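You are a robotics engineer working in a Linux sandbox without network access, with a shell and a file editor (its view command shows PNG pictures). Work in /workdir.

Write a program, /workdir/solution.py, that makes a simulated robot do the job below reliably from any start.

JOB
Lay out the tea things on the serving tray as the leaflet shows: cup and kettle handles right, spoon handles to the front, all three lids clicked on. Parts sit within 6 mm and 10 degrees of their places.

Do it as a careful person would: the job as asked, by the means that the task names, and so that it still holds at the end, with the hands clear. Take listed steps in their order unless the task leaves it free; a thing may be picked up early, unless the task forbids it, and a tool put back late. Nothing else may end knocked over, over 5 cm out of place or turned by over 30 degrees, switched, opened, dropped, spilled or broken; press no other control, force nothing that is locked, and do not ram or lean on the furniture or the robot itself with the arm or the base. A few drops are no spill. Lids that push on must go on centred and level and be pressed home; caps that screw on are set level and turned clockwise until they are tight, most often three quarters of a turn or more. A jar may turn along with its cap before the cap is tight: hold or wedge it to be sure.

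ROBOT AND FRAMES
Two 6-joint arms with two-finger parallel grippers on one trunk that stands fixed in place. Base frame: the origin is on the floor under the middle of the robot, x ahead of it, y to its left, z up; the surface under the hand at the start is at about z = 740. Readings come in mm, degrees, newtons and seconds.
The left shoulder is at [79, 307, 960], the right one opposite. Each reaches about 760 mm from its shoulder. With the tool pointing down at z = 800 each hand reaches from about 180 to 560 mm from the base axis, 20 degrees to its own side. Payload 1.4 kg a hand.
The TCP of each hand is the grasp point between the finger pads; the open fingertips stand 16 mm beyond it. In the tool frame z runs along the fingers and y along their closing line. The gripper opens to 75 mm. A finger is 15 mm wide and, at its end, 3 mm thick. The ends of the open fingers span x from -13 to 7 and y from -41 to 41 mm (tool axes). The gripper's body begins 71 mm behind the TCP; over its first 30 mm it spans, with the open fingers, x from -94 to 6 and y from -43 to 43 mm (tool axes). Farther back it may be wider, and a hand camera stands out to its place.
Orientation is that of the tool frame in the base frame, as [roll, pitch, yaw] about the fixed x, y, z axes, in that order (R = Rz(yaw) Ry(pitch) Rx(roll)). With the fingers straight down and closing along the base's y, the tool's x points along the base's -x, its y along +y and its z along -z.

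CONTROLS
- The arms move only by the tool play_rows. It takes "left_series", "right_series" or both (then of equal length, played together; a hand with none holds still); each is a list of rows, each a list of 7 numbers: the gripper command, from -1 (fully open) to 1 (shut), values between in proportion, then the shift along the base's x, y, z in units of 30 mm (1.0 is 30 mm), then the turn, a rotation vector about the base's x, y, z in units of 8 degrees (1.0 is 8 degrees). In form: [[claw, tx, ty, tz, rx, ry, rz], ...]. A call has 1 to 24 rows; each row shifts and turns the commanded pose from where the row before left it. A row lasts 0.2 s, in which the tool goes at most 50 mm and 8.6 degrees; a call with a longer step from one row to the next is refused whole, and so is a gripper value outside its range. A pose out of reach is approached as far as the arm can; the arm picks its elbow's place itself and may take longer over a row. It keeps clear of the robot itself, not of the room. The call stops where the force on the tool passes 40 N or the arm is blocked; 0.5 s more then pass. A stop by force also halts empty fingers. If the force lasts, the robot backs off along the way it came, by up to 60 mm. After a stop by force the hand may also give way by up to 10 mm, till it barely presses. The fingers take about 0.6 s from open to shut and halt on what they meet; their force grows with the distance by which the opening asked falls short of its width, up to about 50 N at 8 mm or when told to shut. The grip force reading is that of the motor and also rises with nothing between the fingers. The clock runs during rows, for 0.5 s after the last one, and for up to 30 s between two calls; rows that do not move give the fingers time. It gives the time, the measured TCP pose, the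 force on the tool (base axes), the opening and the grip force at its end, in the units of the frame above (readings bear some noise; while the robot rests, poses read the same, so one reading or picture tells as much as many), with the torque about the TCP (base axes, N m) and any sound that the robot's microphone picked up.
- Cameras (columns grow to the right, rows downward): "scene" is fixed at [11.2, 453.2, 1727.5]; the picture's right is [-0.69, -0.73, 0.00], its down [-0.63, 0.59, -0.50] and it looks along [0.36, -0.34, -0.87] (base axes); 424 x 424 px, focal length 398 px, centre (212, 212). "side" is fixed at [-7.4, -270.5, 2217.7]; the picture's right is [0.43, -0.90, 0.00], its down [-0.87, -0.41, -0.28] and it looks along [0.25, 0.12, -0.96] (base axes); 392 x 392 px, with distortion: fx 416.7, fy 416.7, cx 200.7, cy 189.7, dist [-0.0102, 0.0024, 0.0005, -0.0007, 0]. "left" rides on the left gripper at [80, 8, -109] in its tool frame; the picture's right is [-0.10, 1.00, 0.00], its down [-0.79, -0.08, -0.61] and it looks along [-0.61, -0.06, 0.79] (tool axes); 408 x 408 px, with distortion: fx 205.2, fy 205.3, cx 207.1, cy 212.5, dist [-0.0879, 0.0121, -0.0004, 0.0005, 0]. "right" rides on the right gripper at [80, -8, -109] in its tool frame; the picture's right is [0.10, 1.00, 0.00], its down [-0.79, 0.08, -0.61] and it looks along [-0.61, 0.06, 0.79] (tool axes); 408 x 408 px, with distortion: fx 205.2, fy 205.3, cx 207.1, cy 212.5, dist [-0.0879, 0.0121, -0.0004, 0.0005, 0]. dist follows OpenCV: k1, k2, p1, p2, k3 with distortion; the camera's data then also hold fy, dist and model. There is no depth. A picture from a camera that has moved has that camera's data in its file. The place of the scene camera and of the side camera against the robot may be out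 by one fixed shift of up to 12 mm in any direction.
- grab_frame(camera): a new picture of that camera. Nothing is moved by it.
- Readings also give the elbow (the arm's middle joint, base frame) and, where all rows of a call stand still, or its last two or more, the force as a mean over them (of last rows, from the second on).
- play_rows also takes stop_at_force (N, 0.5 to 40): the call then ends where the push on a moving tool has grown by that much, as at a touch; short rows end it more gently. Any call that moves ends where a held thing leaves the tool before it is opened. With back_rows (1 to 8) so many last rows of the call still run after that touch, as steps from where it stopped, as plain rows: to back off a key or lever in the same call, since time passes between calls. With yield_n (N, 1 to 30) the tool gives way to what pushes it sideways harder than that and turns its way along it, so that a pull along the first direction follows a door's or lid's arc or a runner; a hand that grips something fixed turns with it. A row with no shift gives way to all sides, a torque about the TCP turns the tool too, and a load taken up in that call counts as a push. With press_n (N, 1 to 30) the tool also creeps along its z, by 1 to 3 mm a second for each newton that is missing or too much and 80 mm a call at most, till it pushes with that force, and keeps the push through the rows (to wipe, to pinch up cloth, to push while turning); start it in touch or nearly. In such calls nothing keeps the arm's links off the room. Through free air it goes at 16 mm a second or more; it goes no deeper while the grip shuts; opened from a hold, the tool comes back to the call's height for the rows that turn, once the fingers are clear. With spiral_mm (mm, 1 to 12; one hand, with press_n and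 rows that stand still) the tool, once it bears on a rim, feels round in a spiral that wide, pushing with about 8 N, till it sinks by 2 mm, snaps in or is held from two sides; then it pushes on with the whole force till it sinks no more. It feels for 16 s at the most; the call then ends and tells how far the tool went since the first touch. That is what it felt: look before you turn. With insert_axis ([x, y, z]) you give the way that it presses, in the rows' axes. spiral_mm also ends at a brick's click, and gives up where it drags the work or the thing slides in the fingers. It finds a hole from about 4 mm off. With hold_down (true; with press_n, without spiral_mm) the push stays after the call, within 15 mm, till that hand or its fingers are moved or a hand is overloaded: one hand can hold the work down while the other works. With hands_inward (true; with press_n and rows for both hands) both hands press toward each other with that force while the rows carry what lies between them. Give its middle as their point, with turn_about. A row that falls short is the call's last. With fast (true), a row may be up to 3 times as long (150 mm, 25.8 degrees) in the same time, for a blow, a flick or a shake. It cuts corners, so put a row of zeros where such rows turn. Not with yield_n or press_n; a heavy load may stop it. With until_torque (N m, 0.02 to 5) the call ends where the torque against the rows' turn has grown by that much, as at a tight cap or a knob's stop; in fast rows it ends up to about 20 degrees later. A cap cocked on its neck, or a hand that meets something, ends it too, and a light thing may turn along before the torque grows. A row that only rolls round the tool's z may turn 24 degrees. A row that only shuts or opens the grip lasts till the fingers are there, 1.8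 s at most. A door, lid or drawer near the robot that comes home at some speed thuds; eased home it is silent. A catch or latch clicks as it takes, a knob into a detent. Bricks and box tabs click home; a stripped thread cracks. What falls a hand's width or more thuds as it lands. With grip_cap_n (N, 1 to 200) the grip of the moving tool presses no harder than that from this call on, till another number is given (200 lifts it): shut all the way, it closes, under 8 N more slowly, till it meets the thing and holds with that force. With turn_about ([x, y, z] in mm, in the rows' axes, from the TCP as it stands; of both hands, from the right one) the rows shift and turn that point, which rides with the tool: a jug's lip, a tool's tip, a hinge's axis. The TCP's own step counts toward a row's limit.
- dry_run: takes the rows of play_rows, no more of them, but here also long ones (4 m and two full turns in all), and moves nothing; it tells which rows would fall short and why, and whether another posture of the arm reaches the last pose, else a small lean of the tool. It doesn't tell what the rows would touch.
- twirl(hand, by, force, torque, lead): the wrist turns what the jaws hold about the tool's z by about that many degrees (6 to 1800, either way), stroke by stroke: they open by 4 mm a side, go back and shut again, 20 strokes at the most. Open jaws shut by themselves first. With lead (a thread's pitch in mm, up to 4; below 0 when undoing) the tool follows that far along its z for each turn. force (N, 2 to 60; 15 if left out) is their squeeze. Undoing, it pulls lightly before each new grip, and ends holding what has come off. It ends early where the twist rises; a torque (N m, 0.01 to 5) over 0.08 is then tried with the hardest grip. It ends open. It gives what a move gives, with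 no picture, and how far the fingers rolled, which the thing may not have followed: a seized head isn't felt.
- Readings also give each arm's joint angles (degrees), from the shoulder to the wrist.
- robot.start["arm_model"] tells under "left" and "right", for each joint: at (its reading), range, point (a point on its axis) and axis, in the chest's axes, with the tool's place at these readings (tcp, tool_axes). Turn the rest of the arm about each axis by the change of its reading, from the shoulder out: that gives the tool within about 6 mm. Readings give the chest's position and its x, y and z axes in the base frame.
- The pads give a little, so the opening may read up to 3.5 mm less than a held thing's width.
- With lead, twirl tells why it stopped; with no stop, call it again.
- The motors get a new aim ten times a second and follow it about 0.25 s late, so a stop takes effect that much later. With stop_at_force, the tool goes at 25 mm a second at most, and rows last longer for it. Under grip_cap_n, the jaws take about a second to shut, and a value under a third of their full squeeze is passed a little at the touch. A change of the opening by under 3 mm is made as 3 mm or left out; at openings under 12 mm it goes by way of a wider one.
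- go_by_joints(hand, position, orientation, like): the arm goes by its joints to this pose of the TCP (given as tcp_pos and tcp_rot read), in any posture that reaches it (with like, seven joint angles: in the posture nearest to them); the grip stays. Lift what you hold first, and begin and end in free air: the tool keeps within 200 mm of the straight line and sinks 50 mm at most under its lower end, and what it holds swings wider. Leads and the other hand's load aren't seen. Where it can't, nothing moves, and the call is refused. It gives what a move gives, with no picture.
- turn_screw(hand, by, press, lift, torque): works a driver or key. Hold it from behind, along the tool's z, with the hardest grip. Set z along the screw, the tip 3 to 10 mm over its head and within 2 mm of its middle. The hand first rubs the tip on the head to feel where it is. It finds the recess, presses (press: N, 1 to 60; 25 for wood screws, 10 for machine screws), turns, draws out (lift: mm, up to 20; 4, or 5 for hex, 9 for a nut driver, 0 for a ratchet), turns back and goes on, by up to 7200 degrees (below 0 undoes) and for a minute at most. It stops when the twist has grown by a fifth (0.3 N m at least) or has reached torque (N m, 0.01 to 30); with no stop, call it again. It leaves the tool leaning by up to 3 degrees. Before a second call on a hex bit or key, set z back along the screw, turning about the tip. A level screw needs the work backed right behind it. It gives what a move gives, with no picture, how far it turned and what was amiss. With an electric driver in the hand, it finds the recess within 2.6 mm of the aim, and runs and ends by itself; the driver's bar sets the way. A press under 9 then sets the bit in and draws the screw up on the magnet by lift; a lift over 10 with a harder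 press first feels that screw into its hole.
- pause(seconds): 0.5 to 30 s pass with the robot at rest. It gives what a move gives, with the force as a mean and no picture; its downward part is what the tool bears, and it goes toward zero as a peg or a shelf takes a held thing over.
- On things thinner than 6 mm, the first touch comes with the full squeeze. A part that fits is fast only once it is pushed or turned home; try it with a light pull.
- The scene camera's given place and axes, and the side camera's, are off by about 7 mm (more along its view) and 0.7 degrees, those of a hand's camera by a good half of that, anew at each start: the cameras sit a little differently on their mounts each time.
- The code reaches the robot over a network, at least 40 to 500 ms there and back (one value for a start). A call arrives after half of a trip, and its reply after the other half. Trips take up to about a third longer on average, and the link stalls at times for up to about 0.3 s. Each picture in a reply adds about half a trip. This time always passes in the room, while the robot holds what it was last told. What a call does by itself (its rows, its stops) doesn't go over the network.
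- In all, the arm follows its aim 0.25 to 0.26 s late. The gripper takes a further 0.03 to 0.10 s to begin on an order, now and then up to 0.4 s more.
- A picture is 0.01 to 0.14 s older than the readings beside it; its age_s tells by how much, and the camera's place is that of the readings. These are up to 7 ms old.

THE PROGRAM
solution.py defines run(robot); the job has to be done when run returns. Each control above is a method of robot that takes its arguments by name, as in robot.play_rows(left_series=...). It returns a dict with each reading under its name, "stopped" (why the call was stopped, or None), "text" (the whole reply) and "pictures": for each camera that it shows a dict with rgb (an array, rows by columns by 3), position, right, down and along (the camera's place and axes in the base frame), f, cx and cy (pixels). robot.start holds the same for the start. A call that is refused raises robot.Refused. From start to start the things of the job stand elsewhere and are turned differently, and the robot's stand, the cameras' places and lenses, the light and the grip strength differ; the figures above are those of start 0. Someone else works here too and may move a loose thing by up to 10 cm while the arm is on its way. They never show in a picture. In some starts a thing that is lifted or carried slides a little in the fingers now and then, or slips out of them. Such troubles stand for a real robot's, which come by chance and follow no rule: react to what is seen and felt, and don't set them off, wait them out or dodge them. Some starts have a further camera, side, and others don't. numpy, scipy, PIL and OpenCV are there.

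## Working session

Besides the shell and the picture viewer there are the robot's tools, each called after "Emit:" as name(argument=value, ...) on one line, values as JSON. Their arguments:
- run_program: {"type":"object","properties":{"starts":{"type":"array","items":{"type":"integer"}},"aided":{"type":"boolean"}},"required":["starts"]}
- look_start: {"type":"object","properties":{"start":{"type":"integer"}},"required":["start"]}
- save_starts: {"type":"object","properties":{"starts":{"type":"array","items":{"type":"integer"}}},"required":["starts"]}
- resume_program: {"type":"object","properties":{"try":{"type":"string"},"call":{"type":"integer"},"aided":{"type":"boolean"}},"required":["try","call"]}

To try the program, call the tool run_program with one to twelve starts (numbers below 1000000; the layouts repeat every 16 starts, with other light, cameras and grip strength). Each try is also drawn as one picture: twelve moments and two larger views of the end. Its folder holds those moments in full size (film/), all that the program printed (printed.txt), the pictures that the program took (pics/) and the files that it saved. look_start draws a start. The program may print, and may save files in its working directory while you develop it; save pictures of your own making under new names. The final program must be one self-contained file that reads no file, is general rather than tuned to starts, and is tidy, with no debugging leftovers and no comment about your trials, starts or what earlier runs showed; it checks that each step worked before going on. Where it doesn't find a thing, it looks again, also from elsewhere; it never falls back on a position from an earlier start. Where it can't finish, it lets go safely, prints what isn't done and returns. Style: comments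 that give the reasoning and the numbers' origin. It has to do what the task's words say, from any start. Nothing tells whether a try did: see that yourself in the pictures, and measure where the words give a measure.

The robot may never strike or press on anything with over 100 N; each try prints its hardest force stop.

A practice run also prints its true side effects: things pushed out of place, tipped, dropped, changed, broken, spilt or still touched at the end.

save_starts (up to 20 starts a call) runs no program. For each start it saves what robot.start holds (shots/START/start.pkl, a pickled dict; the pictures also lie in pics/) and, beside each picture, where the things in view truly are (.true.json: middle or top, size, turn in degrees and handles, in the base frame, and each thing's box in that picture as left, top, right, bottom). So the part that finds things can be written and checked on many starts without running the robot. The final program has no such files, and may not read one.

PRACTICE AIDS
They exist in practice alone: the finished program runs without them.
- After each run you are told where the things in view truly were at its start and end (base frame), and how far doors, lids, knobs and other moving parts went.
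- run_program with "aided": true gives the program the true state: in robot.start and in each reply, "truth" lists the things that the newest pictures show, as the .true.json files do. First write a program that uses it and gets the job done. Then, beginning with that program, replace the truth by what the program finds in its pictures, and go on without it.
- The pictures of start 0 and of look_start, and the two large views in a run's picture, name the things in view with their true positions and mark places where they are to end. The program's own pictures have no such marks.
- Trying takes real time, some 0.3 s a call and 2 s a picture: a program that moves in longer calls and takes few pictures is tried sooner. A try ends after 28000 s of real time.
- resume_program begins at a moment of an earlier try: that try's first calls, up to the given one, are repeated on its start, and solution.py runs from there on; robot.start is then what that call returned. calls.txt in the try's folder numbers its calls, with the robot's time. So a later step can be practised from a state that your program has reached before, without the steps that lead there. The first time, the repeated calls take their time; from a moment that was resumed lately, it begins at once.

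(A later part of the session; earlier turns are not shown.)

View /workdir/v/a.png

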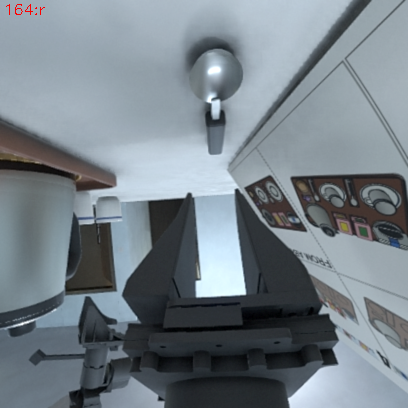

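```bash
cd /workdir && wc -l src/*.py && cat src/p8_job.py
```

```text
   165 src/p1_kin.py
   441 src/p2_arm.py
   129 src/p3_tray.py
   132 src/p4_mesh.py
   267 src/p5_parts.py
   297 src/p6_see.py
   183 src/p7_plan.py
   810 src/p8_job.py
  2424 total


# ----------------------------------------------------------------------------------------------
# The job
# ----------------------------------------------------------------------------------------------


# The leaflet's steps 2 to 6, in its order. For each place: what goes there, what that rests on, the
# height of its foot on that, and the height of the edge that it has to be lowered past.
PLAN = {
    "stand": ("stand", "tray", TRAY_FLOOR, RIB_TOP),
    "tea": ("tea tub", "tray", TRAY_FLOOR, RIB_TOP),
    "sugar": ("sugar tub", "tray", TRAY_FLOOR, RIB_TOP),
    "kettle": ("kettle", "tray", TRAY_FLOOR, RIB_TOP),
    "sugar pack": ("sugar pack", "sugar", 4, 40),
    "tea pack": ("tea pack", "tea", 4, 40),
    "napkins": ("napkin pack", "stand", 8, 56),
    "sugar lid": ("sugar lid", "sugar", 33, 40),
    "tea lid": ("tea lid", "tea", 33, 40),
    "kettle lid": ("kettle lid", "kettle", 128, 132),
    "right saucer": ("saucer", "tray", TRAY_FLOOR, RIB_TOP),
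    "left saucer": ("saucer", "tray", TRAY_FLOOR, RIB_TOP),
    "coaster": ("coaster", "tray", TRAY_FLOOR, RIB_TOP),
    "sweet": ("sweet", "tray", TRAY_FLOOR, RIB_TOP),
    "left spoon": ("spoon", "tray", TRAY_FLOOR, RIB_TOP),
    "right spoon": ("spoon", "tray", TRAY_FLOOR, RIB_TOP),
    "glass": ("glass", "coaster", 6, 13),
    "left cup": ("cup", "left saucer", 5, 9),
    "right cup": ("cup", "right saucer", 5, 9),
}
LIDS = "sugar lid", "tea lid", "kettle lid"
PACKS = "sugar pack", "tea pack"
# The plainest things first: each that is found rules out a spot for the rest.
SEARCH_ORDER = ("basket", "kettle", "napkin pack", "glass", "saucer", "cup", "coaster", "kettle lid",
                "tea lid", "sugar lid", "tea pack", "sugar pack", "tea tub", "sugar tub", "stand",
                "sweet", "spoon")
# Where each arm looks round, from the tray's middle.
ROUNDS = {"left": [(230, 40), (230, 200), (150, 380), (40, 460), (-30, 380)],
          "right": [(-90, -520), (-90, -340), (60, -330), (60, -520), (220, -550), (350, -500),
                    (370, -320), (220, -350), (230, -150), (230, 0)]}
HOVER = 45.0             # the hand looks from this far above a grasp
# How far poses may be off, along and about x, y and z: that of a thing that was seen before, of one
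# that has just been set down, and that of the arm itself.
STANDING = np.array([4, 4, 1.0, 0.3, 0.3, 5])
SET_DOWN = np.array([5, 5, 2.0, 2.5, 2.5, 6])
FALLEN = np.array([6, 6, 4.0, 6, 6, 8])
SEATED = np.array([1.5, 1.5, 0.7, 0.5, 0.5, 3])
DRIFT = np.array([2, 2, 1.0, 0.15, 0.15, 0.3])
# The same for a thing in the jaws, in the axes of in_hand: just taken, since then, and if it slides.
TAKEN = np.array([1.5, 0.7, 1.0, 1.5, 1.5, 3])
KEPT = np.array([0.5, 0.3, 0.5, 0.5, 0.7, 0.7])
SLID = np.array([5, 1, 5, 4, 6, 3])
SEEN = 0.17              # the least score at which a thing is taken to be there
NEAR, SQUARE = 3.8, 6.0  # the job's 6 mm and 10 degrees, less what one picture may be off by


def beneath(place):
    """The places that have to be filled before this one, as it rests on them or shuts them in."""
    host, earlier = PLAN[place][1], list(PLAN)[:list(PLAN).index(place)]
    return [other for other in earlier if host != "tray" and host in (other, PLAN[other][1])]


class Lost(Exception):
    """A step can't be done."""


class Move:
    """One carry: an arm, its grasp in the thing's frame, and the aims that the thing may be taken
    to, each with what speaks against the rest of the way from there (the first is its place,
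    if it is meant for one)."""

    def __init__(self, arm, thing, grasp, side, place, aims):
        self.arm, self.thing, self.kind, self.place, self.aims = arm, thing, thing.kind, place, aims
        self.open, self.shut = self.kind.opens[grasp, side], self.kind.shuts[grasp, side]
        self.width, self.opening = self.kind.widths[grasp], self.kind.openings[grasp]
        self.origin = thing.pose     # where it is taken from
        self.held = None             # its pose in the tool's frame, while it is in the jaws
        self.level = False           # whether the hand is to turn so that it comes down level
        self.target = thing.pose @ self.open     # where the hand is headed

    @property
    def carried(self):
        return None if self.held is None else apply(self.held, self.kind.bulk)

    def touch_down(self, aim):
        """The hand's pose at which the held thing touches down for the pose aim.

        A leaning thing lands on its lowest point, and then falls flat about that point."""
        hand = aim @ (inv(self.held) if self.level else self.shut)
        if self.kind.period:
            hand = turn(2, yaw_of(aim) - yaw_of(hand @ self.held)) @ hand
        pose = hand @ self.held
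        lowest = self.kind.skin[(self.kind.skin @ pose[2, :3]).argmin()]
        low = -unit(pose[2, :2]) * min(tilt_of(pose) / 8, 1) * norm(lowest[:2])
        return shift(*aim[:3, 3] + upright(pose)[:3, :2] @ low - apply(pose, (*low, lowest[2]))) @ hand

    def gripped(self):
        return self.arm.claw > 0.9 and max(self.width - 6, 1) < self.arm.gap < self.width * 1.5 + 10


class Job:
    def __init__(self, robot):
        self.robot = robot
        self.arms = {hand: Arm(robot, hand) for hand in HANDS}
        self.kinds = make_kinds()
        # Only where to look first: the tray lies before the robot, its front toward it.
        self.tray = Thing(self.kinds["tray"], stood(335, 50, TABLE, -90))
        self.things = []
        self.board = self.kinds["board"].shape, np.eye(4)
        self.surveyed = False
        self.out = None          # the arm that is away from its rest
        self.reasons = {}        # why places were given up
        self.move = None         # the carry that has been begun and not ended

    def terrain(self, *without):
        def unknown(x, y):
            local = apply(inv(self.tray.pose), np.stack([x, y, x], -1))
            return (abs(local[..., :2]) > (230, 165)).any(-1) | (self.tray not in self.things)
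        return Terrain([t for t in self.things if t not in without], None if self.surveyed else unknown)

    def travel(self, arm, goal, terrain, gap=OPEN, carried=None, rest=3):
        if self.out not in (arm, None):
            self.park(self.out, terrain)
        self.out = arm
        arm.sync()
        legs = route(arm, terrain, goal, max(gap, arm.gap), carried)
        if carried is None:
            arm.follow(*legs, speed=75, rest=rest, claw=1 - 2 * gap / OPEN)
        else:
            arm.follow(*legs, speed=40, rest=rest)

    def park(self, arm, terrain):
        side = np.sign(BASE[arm.hand][1])
        self.out = None
        self.travel(arm, shift(300, side * 440, 1010) @ tool(side * 30, 18), terrain, rest=0)
        self.out = None

    # -- getting to know the arms and the table

    def calibrate(self):
        """Let each camera see the tray's outlines from postures as unlike as possible."""
        sightings, views = [], []
        self.park(self.arms["left"], self.terrain())
        for arm in self.arms.values():
            tried = []
            while sum(s[0] is arm for s in sightings) < 12 and len(tried) < 20:
                terrain, known = self.terrain(), any(s[0] is arm for s in sightings)
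                aside = (70 * np.cos(2.4 * len(tried)), 40 * np.sin(2.4 * len(tried)), 0)
                poses, q, steep = viewpoints(arm, terrain, apply(self.tray.pose, aside),
                                             (200, 260, 330) if known else (330,))
                if known:
                    choice = norm((q[:, None] - tried) * (2, 2, 1.5, 1, 1.3, 0.6)).min(1).argmax()
                else:
                    choice = (steep - abs(q[:, 5]) / 500).argmax()
                tried.append(q[choice])
                with suppress(Blocked):
                    self.travel(arm, poses[choice], terrain)
                view = arm.look()
                views.append(view)
                seen = camera_from_tray(view, self.tray.pose, *(
                    (30, 6) if known else (60, 9) if sightings else (160, 24)))
                if seen is None:
                    continue
                if not sightings:
                    T = view.pose @ inv(seen[0])
                    self.tray.pose = stood(*T[:2, 3], TABLE, yaw_of(T))
                    self.things.append(self.tray)
                sightings.append((arm, view.state, *seen))
                self.tray.pose, _ = calibrate(sightings, self.tray.pose)
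        if not sightings:
            raise Lost("the tray is not to be seen")
        # That leaves open, by a centimetre, how far off the table is; the robot's board tells.
        for view in views:
            view.pose = view.arm.true_from(view.state) @ view.arm.mount()
        pose, score, _ = fit([self.board], views, [], (15, 1, 1, 0.1, 0.1, 0.1), shift(BOARD_FRONT, 0, BOARD_TOP),
                             window((24, 1.5), *[None] * 5))
        off = pose[0, 3] * (score > 0.15)
        self.tray.pose = shift(-off) @ self.tray.pose
        for arm in self.arms.values():
            arm.errors[12] -= off

    def look_round(self, arm, targets, distances):
        """A picture of each target, from as steeply above as the arm can."""
        terrain, views = self.terrain(), []
        for target in targets:
            poses, q, steep = viewpoints(arm, terrain, np.array([*target, TABLE]), distances)
            if len(q):
                with suppress(Blocked):
                    self.travel(arm, poses[(steep - norm(q - arm.q) / 1200).argmax()], terrain)
                    views.append(arm.look())
        return views

    def ground(self, xy):
        """The height of what a thing would stand on there."""
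        for thing in self.things:
            if thing.kind.name in ("tray", "basket") and thing.covers(np.array([*xy, TABLE])):
                return TABLE + (TRAY_FLOOR if thing is self.tray else 4)
        return TABLE

    def find_leaflet(self, views):
        """It stands square to the table, some 300 mm behind the tray's middle."""
        kind, (x, y) = self.kinds["leaflet"], self.tray.pose[:2, 3]
        near = best_views(views, np.array([x + 340, y, TABLE + 60]))
        fits = [fit([(kind.shape, stood(x + dx, y + dy, TABLE, -90))], near, [], (20, 20, 1, 0.2, 0.2, 2),
                    window=window((18, 3), (21, 3), None, None, None, (3, 1.5)))
                for dx in (285, 320) for dy in range(-90, 151, 30)]
        self.things.append(Thing(kind, max(fits, key=lambda entry: entry[1])[0]))

    def missing(self, name):
        return self.kinds[name].count - sum(thing.kind.name == name for thing in self.things)

    def find_missing(self, views):
        for name in filter(self.missing, SEARCH_ORDER):
            taken = [thing for thing in self.things if thing.kind.name != "basket"]
            found = find(self.kinds[name], views, (500, 0), (360, 700), self.ground, self.others(), taken)
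            self.things += [thing for score, thing in found[:self.missing(name)] if score > SEEN]

    def survey(self):
        """Look over the whole table, and again from other places while things are missing."""
        views = []
        for aside in ((0, 0), (45, 70), (-45, -70)):
            for hand in ("left", "right"):
                views += self.look_round(self.arms[hand], self.tray.pose[:2, 3] + ROUNDS[hand] + aside,
                                         (300, 350, 400, 460))
            if self.missing("leaflet"):
                self.find_leaflet(views)
            self.find_missing(views)
            if not any(map(self.missing, SEARCH_ORDER)):
                break
        self.surveyed = True

    # -- planning

    def at(self, place):
        return self.tray if place == "tray" else next(t for t in self.things if t.place == place)

    def seats(self, place):
        """Where the leaflet has the thing of this place: over its outline on the tray, and on its host."""
        name, host, foot, _ = PLAN[place]
        outline = self.tray.pose @ shift(*{**RINGS, **FRAMES}[place if host == "tray" else host][:2])
        T = (outline if host == "tray" else self.at(host).pose) @ shift(z=foot)
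        if name in ("cup", "glass"):
            T = stood(*T[:3, 3], yaw_of(outline))
        return shift(*outline[:2, 3] - T[:2, 3]) @ T, T

    def goal(self, place):
        """Halfway between the two, along those axes in which the host leaves the thing room."""
        outline, T = self.seats(place)
        room = {"cup": (1, 1, 0), "glass": (1, 1, 0), "napkin pack": (1, 0, 0)}.get(
            PLAN[place][0], (0.5, 1, 0) if place in PACKS else (0, 0, 0))
        return T @ shift(*apply(inv(T), outline[:3, 3]) * room / 2)

    def stagings(self, kind, terrain):
        """Poses, well spread, in which a thing can stand for a while on bare table or tray."""
        right = min(t.pose[1, 3] for t in self.things)
        spots = np.array(list(itertools.product(range(230, 620, 12), np.arange(
            right + 20, self.tray.pose[1, 3] + 200, 12))))
        ground = np.array([self.ground(xy) for xy in spots])
        points, poses = kind.shape.surface(12), []
        for yaw in np.arange(0, kind.period or 1, 30) + yaw_of(self.tray.pose):
            placed = np.c_[spots, ground][:, None] + apply(turn(2, yaw), points)
            near = terrain.near[terrain.cells(placed)]
            # The foot needs 5 mm of flat ground around it; more room is the better.
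            clear = (near < np.maximum(ground[:, None] + 1, placed[..., 2] - 4)[..., None]).all(1)
            room = clear.sum(1) * clear[:, 2]
            while room.max() > 0:
                k = room.argmax()
                poses.append(stood(*spots[k], ground[k], yaw))
                room[norm(spots - spots[k]) < (110 if kind.period else 60)] = 0
        return poses

    def choose(self, thing, place):
        """The first carry of the easiest way to the place: directly, or with rests for a new grasp.
        With no place, the thing is only to be set aside on the table."""
        kind, terrain, arms = thing.kind, self.terrain(thing), list(self.arms.values())
        plain = ~kind.skew

        def costs(pose, grasps, gaps, some):
            table = np.full((2, *grasps.shape[:2]), np.inf)
            table[:, some] = [rate(arm, terrain, pose @ grasps[some], gaps[some, None], kind.entry)
                              for arm in arms]
            return table + kind.costs[:, None] / 2

        def as_skew(table):
            # A skew grasp ends like the plain one that it is listed after.
            return table[:, np.maximum.accumulate(np.arange(len(plain)) * plain)]

        start = costs(thing.pose, kind.opens, kind.openings, np.ones_like(plain))
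        start = np.where(kind.skew[:, None], start + kind.costs[:, None] / 2, start)
< truncated lines 300-519 >
...       if leeway(arm.solve(grasp)) < 2.5:
            return False
        tips = apply(grasp, hand_solids(move.opening)[0][0])[:, 2].min()
        rise = 1 if kind.entry else pose[2, 3] + kind.shape.high[2] + 3 - tips
        arm.follow(self.reach_for(arm, grasp, rise, (0, 0, 12), kind.entry), speed=7, rest=1, touch=True)
        arm.settle(grasp, 1.6, height=0.8, tries=4, touch=True)
        before = arm.pose
        if before[2, 3] - grasp[2, 3] > np.clip(rise / 2, 4.5, 8):
            raise Blocked("the fingers have come down on something")
        arm.grip(0, 6, grip_cap_n=kind.squeeze)
        if not move.gripped():
            raise Blocked("the jaws missed it")
        spread = TAKEN
        if kind.entry:
            move.held = hanging(inv(pose) @ before)
        else:
            # The jaws have centred the thing, and have turned it some way into line with them.
            middle, skew = apply(move.shut, (-3, 0, 8)), wrap(yaw_of(move.open) - yaw_of(move.shut))
            held = inv(arm.pose) @ pose
            move.held = shift(y=-apply(held, middle)[1]) @ held @ about(middle, turn(2, 0.7 * skew))
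            spread = TAKEN + abs(skew) * np.array([0.12, 0, 0, 0, 0, 0.25])
        move.origin = pose @ move.open @ inv(move.shut)
        arm.load = kind.weight
        self.back_off(move)
        if not move.gripped():
            raise Blocked("it slipped out")
        self.in_hand(move, arm.look(), spread)
        if not kind.entry:
            move.width = max(move.width, arm.gap)
        return True

    def lower(self, move, view, host, aim, rise, drop):
        """From over the aim, which is given in the frame of the thing host: line the held thing up
        with it, and lower it. Gives the aim as the arm has it, and how much too high the thing stays."""
        arm, point = move.arm, move.held[:3, 3]
        drift = self.square_up(view, host.pose @ aim, move.thing)
        if host is not self.tray:
            # The host was seen better before, with nothing in the hand to hide it.
            pose = self.spot(host, [view], SEATED, 3.0)
            if pose is not None and norm(between(host.pose, pose)[:2]) < 3.5:
                host.pose = pose
        aim = drift @ host.pose @ aim
        if move.kind.entry:
            # Let go, a leaning saucer slides down the finger by some 4 mm.
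            aim = shift(*-11 * (aim @ move.shut @ move.held)[:2, 2]) @ aim
        pose = move.touch_down(aim)
        way = self.reach_for(arm, pose, rise + 4, point)
        if rise > 15:
            # On a long way down the joints stray again.
            again = shift(z=0 if drop else 4) @ pose
            arm.follow(line(arm, arm.pose, again, 6), speed=7, rest=1, touch=True)
            arm.settle(again, 1.0, point, tries=3, touch=True)
        if not drop:
            # Aimed a little low, and then left to its weight, the thing is sure to come down.
            arm.follow(line(arm, arm.pose, shift(z=-1.5) @ pose, 6), speed=7, rest=1, touch=True)
            arm.unload()
        elif rise <= 15:
            arm.follow(way, speed=7, rest=1, touch=True)
        return aim, arm.pose[2, 3] - pose[2, 3]

    def put(self, move, misses=()):
        """Set the held thing down at the best of its aims, and see how it stands. Gives whether that
        was the place. misses: the hand's pose and how far off the thing stood, at earlier goes."""
        arm, thing, kind, place, landings = move.arm, move.thing, move.kind, move.place, 0
        for _ in range(14):
            aim, final = self.destination(move)
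            _, host, foot, mouth = PLAN[place] if final else (None, "tray", 0, 3)
            host, drop, lid = self.at(host), kind.drop * final, final and place in LIDS
            rise, terrain, move.target = max(mouth - foot - drop, 0), self.terrain(thing), move.touch_down(aim)
            self.travel(arm, hover(arm, terrain, move.target, rise + 22, arm.gap, move.carried), terrain,
                        arm.gap, move.carried)
            view = arm.look()
            if not move.gripped():
                raise Blocked("it slipped out")
            if self.in_hand(move, view, KEPT):
                continue
            # A miss is likely to come again if the hand is turned as it was then. What keeps landing
            # on an edge is tried 2 mm to one side.
            aside = (landings > 1) * 2 * np.array([np.cos(2.4 * landings), np.sin(2.4 * landings)])
            aside -= final * sum(miss / 2 for pose, miss in misses if norm(between(pose, move.target)[3:]) < 25)
            reached, high = self.lower(move, view, host, inv(host.pose) @ shift(*aside) @ aim, rise, drop)
            landings += 1
            if lid:
                before = arm.pose[2, 3]
                arm.press()
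                high += arm.pose[2, 3] - before
            # Only a thing that has caught on an edge of its place is lifted off for another go.
            if arm.snapped or high < (2.5 if lid else 4.5) or kind.entry or not final or landings > 3:
                break
            arm.load = kind.weight
            self.back_off(move, rise + 22 - high)
        else:
            raise Blocked("it keeps sliding in the jaws")
        thing.pose = shift(z=-drop) @ reached
        self.let_go(move, reached, loosened(move.width) if final else move.opening)
        self.inspect(arm, thing, closely=final)
        return final

    def let_go(self, move, aim, opening):
        arm, kind = move.arm, move.kind
        if kind.entry:
            # The saucer's far side is down already; the lower finger lets the rest down.
            pose, leaning = arm.pose, arm.pose @ move.held
            rim = unit(apply(inv(move.held), (-3, 0, 0)) * (1, 1, 0)) * SAUCER_RIM[0] + (0, 0, SAUCER_RIM[1])
            flat = stood(*aim[:3, 3], yaw_of(leaning))
            way = apply(flat, rim) - apply(leaning, rim) + pad_normal(pose) * (opening - move.width) / 2
        move.held = None
        arm.grip(opening)
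        if arm.gap < opening - 4:
            # The fingers bear on something from inside, and would lift it.
            arm.grip(arm.gap - 1.5)
        if kind.entry:
            arm.follow(line(arm, arm.pose, shift(*way) @ pose, 4), speed=5, touch=True)
        self.back_off(move)

    def press_home(self, lid):
        """Push on the middle of a lid with the shut fingertips. Gives whether it has snapped on.

        Pressed while it is held off its middle, a lid goes down at one end only."""
        poses, costs = pokes()
        poses, arms = shift(*apply(lid.pose, (0, 0, lid.kind.shape.high[2]))) @ poses, list(self.arms.values())
        costs = costs + np.array([rate(arm, self.terrain(lid), poses, 0) for arm in arms])
        if not np.isfinite(costs.min()):
            return False
        hand, k = np.unravel_index(costs.argmin(), costs.shape)
        arm, above = arms[hand], shift(z=30) @ poses[k]
        self.travel(arm, above, self.terrain(), 0)
        arm.snapped = False
        pose = self.square_up(arm.look(), lid.pose, lid) @ poses[k]
        try:
            self.reach_for(arm, pose, 5, (-3, 0, 16))
            arm.follow(line(arm, arm.pose, shift(z=-2) @ pose, 6), speed=7, rest=1, touch=True)
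            arm.press()
        finally:
            arm.follow(line(arm, arm.pose, above, 7), speed=14, rest=3)
        self.inspect(arm, lid, closely=True)
        return arm.snapped

    def recover(self, move):
        """After a carry has gone wrong: set the thing down if it is still held, else find it anew."""
        arm, thing, where = move.arm, move.thing, move.arm.pose[:3, 3]
        arm.troubles.append(np.nan_to_num(arm.solve(move.target)))
        if move.held is not None and move.gripped() and not arm.snapped:
            arm.load = move.kind.weight
            self.back_off(move, 25)
            rests = self.stagings(move.kind, self.terrain(thing))
            move.place, move.aims = None, [(move.origin, 0)] + [(pose, 1) for pose in rests]
            self.put(move)
            return
        if move.held is not None:
            thing.pose = stood(*where[:2], self.ground(where[:2]), yaw_of(thing.pose))
        arm.load, move.held = 0.0, None
        if arm.claw > 0.9 and arm.gap > 1.5:
            # Opened any wider, the fingers might sweep things away.
            arm.grip(loosened(arm.gap))
        self.back_off(move)
        self.look_for(thing, thing.middle)

    def tidy(self):
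        if self.move:
            self.recover(self.move)
            self.move = None

    def in_the_way(self, thing, place):
        """The things that stand on this one or on the place. A pack goes along with its tub."""
        there = Thing(thing.kind, self.goal(place))
        others = [t for t in self.things if t.kind.squeeze and t is not thing and t.place not in PACKS]
        return [t for t in others if thing.covers(t.middle) and t.pose[2, 3] > thing.pose[2, 3]
                or not t.place and there.covers(apply(t.pose, t.kind.bulk)).any()]

    def next_move(self, place):
        """The best first carry for any thing that could go to the place. It looks again if there is none."""
        name = PLAN[place][0]
        for _ in range(2):
            things = [thing for thing in self.things if thing.kind.name == name and not thing.place]
            options = []
            for thing in things:
                obstacles = self.in_the_way(thing, place)
                cost, move = self.choose(obstacles[0], None) if obstacles else self.choose(thing, place)
                options.append((cost + 20 * len(obstacles), move))
            move = min(options, key=lambda option: option[0], default=(np.inf, None))[1]
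            if move:
                return move
            for thing in things:
                self.look_for(thing, thing.middle)
            if not things:
                self.survey()
        raise Lost(f"the {name} is " + ("out of reach" if things else "not to be seen"))

    def lay(self, place):
        """Bring a thing to the place, carry by carry, until a picture shows that it sits there."""
        host, misses = PLAN[place][1], []
        for attempt in range(12):
            with suppress(Blocked):
                self.tidy()
                if not self.filled(host):
                    self.lay(host)
                self.move = move = self.next_move(place)
                final = self.take(move) and self.put(move, misses)
                self.move = None
                if not final or move.thing not in self.things:
                    continue
                sits = self.amiss(move.thing, place) < 1 + attempt / 20
                if place in LIDS:
                    sits = move.arm.snapped or sits and self.press_home(move.thing)
                if sits:
                    move.thing.place = place
                    return
                miss = move.thing.pose[:2, 3] - self.goal(place)[:2, 3]
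                if norm(miss) < 12:
                    misses.append((move.target, miss))
                if host != "tray" and place not in LIDS:
                    self.check(self.at(host))
        raise Lost(f"the {PLAN[place][0]} won't sit")

    # -- the whole

    def filled(self, place):
        return place == "tray" or any(thing.place == place for thing in self.things)

    def check(self, thing):
        """Look closely at a thing that has been laid. Pushed out of its place, it loses it."""
        place = thing.place
        arm = self.arms["left" if thing.pose[1, 3] > self.tray.pose[1, 3] - 60 else "right"]
        if self.look_round(arm, [thing.middle[:2]], (230, 280, 340)):
            self.inspect(arm, thing, closely=True)
            kept = thing in self.things and self.filled(PLAN[place][1]) and self.amiss(thing, place) < 1.4
            thing.place = place if kept else None

    def review(self):
        """Look the tray over, and check each thing that doesn't seem to be in its place."""
        views = []
        for x, y in ((110, 70), (110, -70), (-110, -70), (-110, 70)):
            spot = self.tray.pose @ shift(x, y)
            for view in self.look_round(self.arms["right" if x > 0 else "left"], [spot[:2, 3]], (260, 300, 350)):
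                self.square_up(view, spot)
                views.append(view)
        for place in PLAN:
            # What lies under another thing is judged by that.
            hidden = any(place in beneath(above) for above in PLAN if self.filled(above))
            if self.filled(place) and self.filled(PLAN[place][1]) and not hidden:
                thing = self.at(place)
                near = best_views(views, thing.middle, 2)
                pose = self.spot(thing, near, SET_DOWN) if near else None
                if pose is None or self.amiss(Thing(thing.kind, pose), place) > 1.15:
                    self.check(thing)

    def lay_all(self):
        """The leaflet's steps in their order, with a look over the tray after steps 2, 5 and 6.

        What has gone wrong gets another go in the next round."""
        places = list(PLAN)
        for last in ("kettle", "right spoon", "right cup", "right cup"):
            todo = [place for place in places[:places.index(last) + 1] if not self.filled(place)]
            for place in todo:
                if all(map(self.filled, beneath(place))) and not self.filled(place):
                    try:
                        self.lay(place)
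                    except Lost as why:
                        self.reasons[place] = str(why)
            if todo:
                with suppress(Blocked):
                    self.tidy()
                    self.review()

    def finish(self):
        """Leave nothing in the jaws, and take the hands clear."""
        for _ in range(3):
            with suppress(Blocked):
                self.tidy()
        move = self.move
        if move and move.held is not None:
            # There was no way to a good spot: straight down onto whatever is below.
            arm, terrain = move.arm, self.terrain(move.thing)
            points = apply(arm.pose, move.carried)
            height = (points[:, 2] - terrain.top[terrain.cells(points)]).min()
            with suppress(Blocked):
                arm.follow(line(arm, arm.pose, shift(z=-height) @ arm.pose, 6), speed=7, touch=True)
            arm.load, move.held = 0.0, None
            with suppress(Blocked):
                arm.grip(move.opening)
                self.back_off(move)
        for arm in self.arms.values():
            with suppress(Blocked):
                self.park(arm, self.terrain())


def run(robot):
    job = Job(robot)
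    try:
        job.calibrate()
        job.survey()
        job.lay_all()
    except (Blocked, Lost) as why:
        print("Stopped:", why)
    finally:
        job.finish()
    undone = [place for place in PLAN if not job.filled(place)]
    for place in undone:
        print(f"Not done: the {PLAN[place][0]} ({place}):", job.reasons.get(place, "it isn't in its place"))
    if not undone:
        print("The tray is laid.")
```

```bash
cd /workdir && cat t72.py && cat ed.py && cat sm.sh && cat mkdev.py
```

```text
from lib import *
import glob,collections
K=make_kinds()
def view_of(l):
    v=View(dict(l['pic'],rgb=l['rgb']),l['pose'],l['gap']);v.tcp=l['tcp'];v.mask_hand(v.tcp)
    t=[f for f in l['fits'] if f['bodies'][0][0]=='tray']
    if t and t[0]['score']>.2: dr=t[0]['pose']@inv(t[0]['bodies'][0][1]);v.pose=inv(dr)@v.pose
    return v
S=collections.defaultdict(list)
for r in sys.argv[1:]:
    d=load(r);G=collections.defaultdict(list)
    for i,l in enumerate(d['log']):
        for f in l['fits']:
            if np.array_equal(f['spread'],SET_DOWN): G[f['pose'].tobytes()].append((i,f))
    for g in G.values():
        if len(g)!=2 or g[1][0]!=g[0][0]+1: continue
        f=g[0][1];k=K[f['bodies'][0][0]];P=f['bodies'][0][1];vs=[view_of(d['log'][i]) for i,_ in g];o=[(K[n].shape,T) for n,T in f['others']]
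        W=window((12,1.5),(12,1.5),(3,3),None,None,(12,4) if k.period else None)
        p0,s0,_=fit([(k.shape,P)],vs,o,SET_DOWN,window=W);S[k.name].append(s0)
        if s0>.55: continue
        W=window((12,2),(12,2),(3,3),None,None,(8,4) if k.period else None)
        p1,s1,_=max((fit([(k.shape,P@shift(z=3)@about(k.shape.middle,turn(2,a)@turn(1,10)@turn(2,-a)))],vs,o,SET_DOWN,window=W) for a in range(0,360,60)),key=lambda e:e[1])
        if s1>s0+.03: print(r,g[0][0],k.name,f'{s0:.2f} tilt {tilt_of(p0):.0f} -> {s1:.2f} tilt {tilt_of(p1):.0f} moved {norm(p1[:3,3]-p0[:3,3]):.1f}',flush=True)
print({k:np.round(np.percentile(v,[0,10,50]),2).tolist() for k,v in S.items()})
def sub(p,*pairs):
    import glob
    p=glob.glob(f'/workdir/src/{p}_*.py')[0] if len(p)==2 else p
    s=open(p).read()
    for a,b in pairs:
        assert s.count(a)==1,(p,a,s.count(a))
        s=s.replace(a,b)
    open(p,'w').write(s)
def cut(p,a,b,new):
    """replace from the start of a up to the start of b"""
    import glob
    p=glob.glob(f'/workdir/src/{p}_*.py')[0] if len(p)==2 else p
    s=open(p).read();assert s.count(a)==1,(a,s.count(a));i=s.index(a);j=s.index(b,i+1) if b else len(s)
    open(p,'w').write(s[:i]+new+s[j:])
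#!/bin/bash
# one line per run: attempts per place and troubles
for r in "$@"; do echo "== $r"; python3 - "$r" <<'PY'
import sys,re
out=[];n=0;ev=[]
for l in open(f'/workdir/runs/{sys.argv[1]}/log.txt'):
    t=l.split('] ',1)[-1].strip()
    if t.startswith('take'): n+=1
    elif t.startswith('RECOVER'): ev.append('R:'+re.sub(r"Blocked\(|['\")]",'',t[8:].split(' gap')[0])[:22])
    elif t.startswith('LOOK FOR'): ev.append('LF')
    elif t.startswith('SURVEY') and out: ev.append('SV')
    elif t.startswith('!!') and t!='!! snap': ev.append('!'+t[3:].replace('None','').strip()[:20])
    elif t.startswith('poked'): ev.append(t.replace(' ',''))
    elif t.startswith('checked'): ev.append('C:'+t[8:])
    elif t.startswith('DROP'): ev.append(t[:40])
    elif t.startswith('press False'): ev.append('nosnap')
    elif t.startswith('= '):
        m=re.match(r'= (.*?) ?(TRUE \[(.*?), (.*?)\] yaw (\S+) z .* tilt (\S+))?$',t);p=m[1].replace('left ','L').replace('right ','R').replace('sugar ','s').replace('tea ','t').replace('kettle ','k')
        s=p+(f'*{n}' if n>1 else '')
        if m[2]:
            e=(float(m[3])**2+float(m[4])**2)**.5
            if e>6.5 or abs(float(m[5]))>6 or float(m[6])>4: s+=f' BAD({e:.0f}mm,{m[5]},t{m[6]})'
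        import collections;c=collections.Counter(ev)
        if ev or s!=p: out.append(s+(' ['+','.join(k+(f'x{v}' if v>1 else '') for k,v in c.items())+']' if ev else ''))
        else: out.append('.')
        n=0;ev=[]
    elif t.startswith('FAILED'): out.append(t[:70])
    elif 'Error' in t or re.match(r'\w*(Blocked|Lost|StopIteration)',t): out.append('CRASH '+t[:90])
print(' '.join(out))
PY
done
"""mkdev.py [run:place] [places=a,b] [extra.py]"""
import sys,glob,pickle,base64,zlib,ast
s=''.join(open(f).read() for f in sorted(glob.glob('/workdir/src/p[1-8]_*.py')));d=open('/workdir/dev.py').read()
for a in sys.argv[1:]:
    if a.startswith('places='): d=d.replace('PLACES=None','PLACES='+repr(a[7:].split(',')))
    elif a.endswith('.py'): d+=open(a).read()
    else:
        r,p=a.split(':');b=pickle.load(open(f'/workdir/runs/{r}/check.pkl','rb'))[p]
        d=d.replace('RESUME=None','RESUME='+repr(base64.b64encode(zlib.compress(b))));print('resume',r,'call',pickle.loads(b)['n'])
ast.parse(s+d);open('/workdir/solution.py','w').write(s+d)
```

```bash
cd /workdir && sed -n 298,522p src/p8_job.py
```

```text
            least = np.array([table.min(2).ravel() for table in ends])
            hops = np.array([(row + least).min(1) for row in least]) + 3
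            onward[1:] = hops[1:, 0]
            onward = np.minimum(onward, (hops + onward).min(1))
        # Close to its board, the robot refuses some moves that seem to have room.
        onward += [(k >= bool(place)) * max(BOARD_FRONT + 130 - pose[0, 3], 0) / 30 for k, pose in enumerate(aims)]
        total = np.array([start.min(2) + table.min(2) + rest for table, rest in zip(ends, onward)])
        if not np.isfinite(total).any():
            return np.inf, None
        _, hand, grasp = np.unravel_index(total.argmin(), total.shape)
        return total.min(), Move(arms[hand], thing, grasp, start[hand, grasp].argmin(), place,
                                 list(zip(aims, onward)))

    def destination(self, move):
        """The aim, turned as suits the arm, for the thing as it is now held; and if it is the place.

        A saucer always comes down leaning. Anything else that has slid too far for the hand to set
        it level is put down so as well, on the way, and taken anew."""
        place = move.place
        if place:
            move.aims[0] = shift(z=move.kind.drop) @ self.goal(place), 0
        poses = np.array([pose for pose, _ in move.aims])[:, None] @ move.kind.turns
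        gaps = np.full(len(poses), move.opening)
        gaps[:bool(place)] = loosened(move.width)
        cost = rate(move.arm, self.terrain(move.thing), poses[:, :, None] @ [move.shut, inv(move.held)],
                    gaps[:, None, None], move.kind.entry, lack=6.0)
        cost += np.array([onward for _, onward in move.aims])[:, None, None]
        lean = tilt_of(move.shut @ move.held)
        if move.kind.entry:
            cost[..., 1] = np.inf
        else:
            cost[..., 0] += 1 + lean
            if place and lean > 4:
                cost[0, :, 0] = np.inf
        if not np.isfinite(cost.min()):
            raise Blocked("there is no room for the hand")
        k, spin, move.level = np.unravel_index(cost.argmin(), cost.shape)
        return poses[k, spin], bool(place) and k == 0

    # -- keeping track

    def others(self, *without):
        return [self.board] + [thing.body for thing in self.things if thing not in without]

    def on_tray(self):
        return [self.tray] + [thing for thing in self.things if thing.place]

    def square_up(self, view, near, *without):
        """Correct the view's pose so that the tray and what is on it show where they are known to be.

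        Gives what is left of the arm's errors in this posture, close to the pose near."""
        scene = [thing for thing in self.on_tray() if thing not in without
                 and (thing is self.tray or norm(thing.pose[:2, 3] - near[:2, 3]) < 130)]

        def tried(spread, reach, step, turns):
            return fit([thing.body for thing in scene], [view], self.others(*scene), spread,
                       shift(*near[:3, 3]), window((reach, step), (reach, step), None, None, None, turns))

        pose, score, count = tried(DRIFT, 4.5, 1.5, None)
        if count > 60 and score < 0.4:
            # A good fit finds 0.35 to 0.6 of the edges. The tray may have been pushed.
            pushed, better, _ = tried(DRIFT * (6, 6, 1, 1, 1, 7), 26, 2, (4, 1))
            if better > max(score + 0.08, 0.3):
                push = stood(*pushed[:2, 3], TABLE, yaw_of(pushed)) @ inv(self.tray.pose)
                for thing in self.on_tray():
                    thing.pose = push @ thing.pose
                pose, score = pushed, better
        drift = pose @ inv(self.tray.pose) if score > 0.2 and count > 20 else np.eye(4)
        view.pose, view.tcp = inv(drift) @ view.pose, inv(drift) @ view.tcp
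        return drift

    def spot(self, thing, views, spread, reach=6.0, window=None, needed=SEEN):
        """The thing's pose as the views show it, near where it should be; None if it isn't there."""
        kind, others = thing.kind, self.others(thing)
        pose, score, _ = fit([thing.body], views, others, spread,
                             window=around(kind, reach) if window is None else window)
        return pose if score * (1 + likeness(kind.shape, pose, views, others)) / 2 > needed else None

    def second_view(self, arm, thing, first):
        """One view can't tell higher from farther off: this one is from 35 degrees aside, if it can be."""
        middle = apply(thing.pose, (0, 0, thing.kind.level))
        poses, q, steep = viewpoints(arm, self.terrain(), middle, (190, 240, 300))
        sights = (poses @ arm.mount())[:, :3, 3] - middle
        apart = np.degrees(np.arccos(unit(sights) @ unit(first.eye - middle)))
        hidden = self.terrain(thing).clearance(middle + unit(sights)[:, None] * np.arange(50, 190, 15)[:, None]) < 20
        merit = apart.clip(0, 35) / 35 + 1.5 * steep - hidden.mean(1) - norm(sights) / 400 - norm(q - arm.q) / 500
        for choice in np.argsort(-merit)[:3]:
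            with suppress(Blocked):
                self.travel(arm, poses[choice], self.terrain())
                break
        return arm.look()

    def inspect(self, arm, thing, closely):
        """See how a thing stands that has been set down, be it askew on an edge."""
        views = [arm.look()]
        if closely:
            views.append(self.second_view(arm, thing, views[0]))
        for view in views:
            self.square_up(view, thing.pose, thing)
        turns = (12, 4) if thing.kind.period else None
        pose = self.spot(thing, views, SET_DOWN if closely else STANDING,
                         window=window((12, 1.5), (12, 1.5), (3, 3) if closely else None, None, None, turns))
        if pose is None:
            self.look_for(thing, thing.middle)
        else:
            thing.pose = pose

    def confirm(self, thing):
        """Whether two close views bear out a thing that has been glimpsed; they tell its pose better."""
        arm = self.arms["left" if thing.pose[1, 3] > 60 else "right"]
        views = self.look_round(arm, [thing.middle[:2]], (200, 250, 320, 400))
        views += [self.second_view(arm, thing, view) for view in views]
        pose = self.spot(thing, views, FALLEN, needed=1.4 * SEEN) if views else None
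        thing.pose = thing.pose if pose is None else pose
        return pose is not None

    def look_for(self, thing, last):
        """Find a thing that isn't where it was: near the point last, and then farther off."""
        thing.place, views, was = None, [], thing.pose
        for radius, count in ((70, 3), (170, 5), (300, 7)):
            for angle in np.arange(count) * 2 * np.pi / count:
                target = last[:2] + radius * np.array([np.cos(angle), np.sin(angle)])
                views += self.look_round(self.arms["left" if target[1] > 60 else "right"], [target],
                                         (280, 340, 400, 460))
            taken = [t for t in self.things if t.kind.name not in ("basket", "tray") and t is not thing]
            found = find(thing.kind, views, last[:2], (radius + 70,) * 2, self.ground,
                         self.others(thing), taken)
            for score, glimpse in found[:2]:
                thing.pose = glimpse.pose
                if score > 2.5 * SEEN or score > 0.7 * SEEN and self.confirm(thing):
                    return
                thing.pose = was
        self.things.remove(thing)

    def in_hand(self, move, view, spread):
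        """Find how the thing lies in the jaws: as expected, unless a slide explains the view better.
        Gives whether it has slid far.

        The axes are the level line in the pads, the closing line and the third, about upright."""
        across = view.tcp[:3, 1]
        level = unit(np.cross(across, (0, 0, 1)))
        frame = view.tcp @ shift(-3, 0, 8)
        frame[:3, :3] = np.c_[level, across, np.cross(level, across)]
        expected, others = view.tcp @ move.held, self.others(move.thing)

        def tried(pose, spread, reach):
            twists = window(*zip(reach, (1.5, 1.5, 1.5, 3, 3, 3)))
            return fit([(move.kind.shape, pose)], [view], others, spread, frame, twists[twists[:, 2] < 2])

        # A saucer droops from its rim; other things swing about the closing line. Nothing slides up.
        swings = turn(0, (-24, -12, 0, 12, 24)) if move.kind.entry else turn(1, (-14, 0, 14))
        steady, score, count = tried(expected, spread, 2 * spread)
        slid, better, _ = max((tried(frame @ swing @ inv(frame) @ expected, SLID, (12, 1.5, 9, 6, 6, 3))
                               for swing in swings), key=lambda entry: entry[1])
        move.thing.pose = slid if better - 1.1 * score > max(0.04, 6 / max(count, 1)) else steady
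        move.held = inv(view.tcp) @ move.thing.pose
        return norm(between(expected, move.thing.pose)) > 5

    def amiss(self, thing, place):
        """How far the thing is from sitting in the place; up to 1 is good enough."""
        seats = self.seats(place)
        if place in LIDS + PACKS:
            # A pack that lies in its tub, or a lid that has snapped on, can't be placed any better.
            seats, slack = seats[1:], 2
        else:
            slack = 1
        return max(max(norm(off[:3, 3] * (1, 1, 0.7)) / NEAR, tilt_of(off) / SQUARE,
                       abs(wrap(yaw_of(off), thing.kind.period or 1)) / SQUARE)
                   for off in [inv(seat) @ thing.pose for seat in seats]) / slack

    # -- handling

    def reach_for(self, arm, pose, rise, point, entry=0.0):
        """Go down to the pose, settling on the way where nothing is touched yet: rise above it.

        The point of the tool is what has to go in exactly."""
        before = shift(z=rise) @ backed(pose, entry)
        arm.follow(line(arm, arm.pose, shift(z=7) @ before), speed=20, rest=1)
        arm.follow(line(arm, shift(z=7) @ before, before), speed=7, rest=1)
        arm.settle(before, 0.9, point)
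        return line(arm, before, pose, 6)

    def back_off(self, move, height=HOVER):
        """Go up from a grasp, the way the fingers came if they are empty, and out from the board.

        Where the robot is in its own way, the fingers go less far back, and farther out."""
        arm, holding = move.arm, move.held is not None
        for back, out in ((1, 0), (0.6, 0), (0.3, 8), (0, 20)):
            start = arm.pose
            corners = [start, shift(z=8) @ start if holding else backed(start, back * move.kind.entry)]
            end = hover(arm, self.terrain(move.thing), shift(out) @ corners[1], height - 8 * holding,
                        arm.gap, move.carried)
            out = end[0, 3] - corners[1][0, 3]
            corners += [shift(out, 0, out / 3 if holding else min(2 * out, height)) @ corners[1], end]
            way = np.vstack([line(arm, a, b, 7) for a, b in zip(corners, corners[1:])])
            with suppress(InOwnWay):
                return arm.follow(way[:np.argmin(np.r_[leeway(way) > 0, False])], speed=14, rest=3)
        raise InOwnWay

    def take(self, move):
        """Look at the thing, grip it and lift it. Gives False if it needs another grasp after all."""
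        arm, thing, kind = move.arm, move.thing, move.kind
        arm.snapped = arm.aim_known = False      # no error of the command outlasts a carry
        terrain = self.terrain()
        self.travel(arm, hover(arm, terrain, backed(move.target, kind.entry), HOVER, move.opening),
                    terrain, move.opening)
        pose = self.spot(thing, [arm.look()], STANDING)
        if pose is None:
            raise Blocked("it isn't there")
        thing.pose, thing.place = pose, None
        grasp = pose @ move.open
        if leeway(arm.solve(grasp)) < 2.5:
            return False
        tips = apply(grasp, hand_solids(move.opening)[0][0])[:, 2].min()
        rise = 1 if kind.entry else pose[2, 3] + kind.shape.high[2] + 3 - tips
        arm.follow(self.reach_for(arm, grasp, rise, (0, 0, 12), kind.entry), speed=7, rest=1, touch=True)
        arm.settle(grasp, 1.6, height=0.8, tries=4, touch=True)
        before = arm.pose
        if before[2, 3] - grasp[2, 3] > np.clip(rise / 2, 4.5, 8):
            raise Blocked("the fingers have come down on something")
        arm.grip(0, 6, grip_cap_n=kind.squeeze)
        if not move.gripped():
            raise Blocked("the jaws missed it")
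        spread = TAKEN
        if kind.entry:
```

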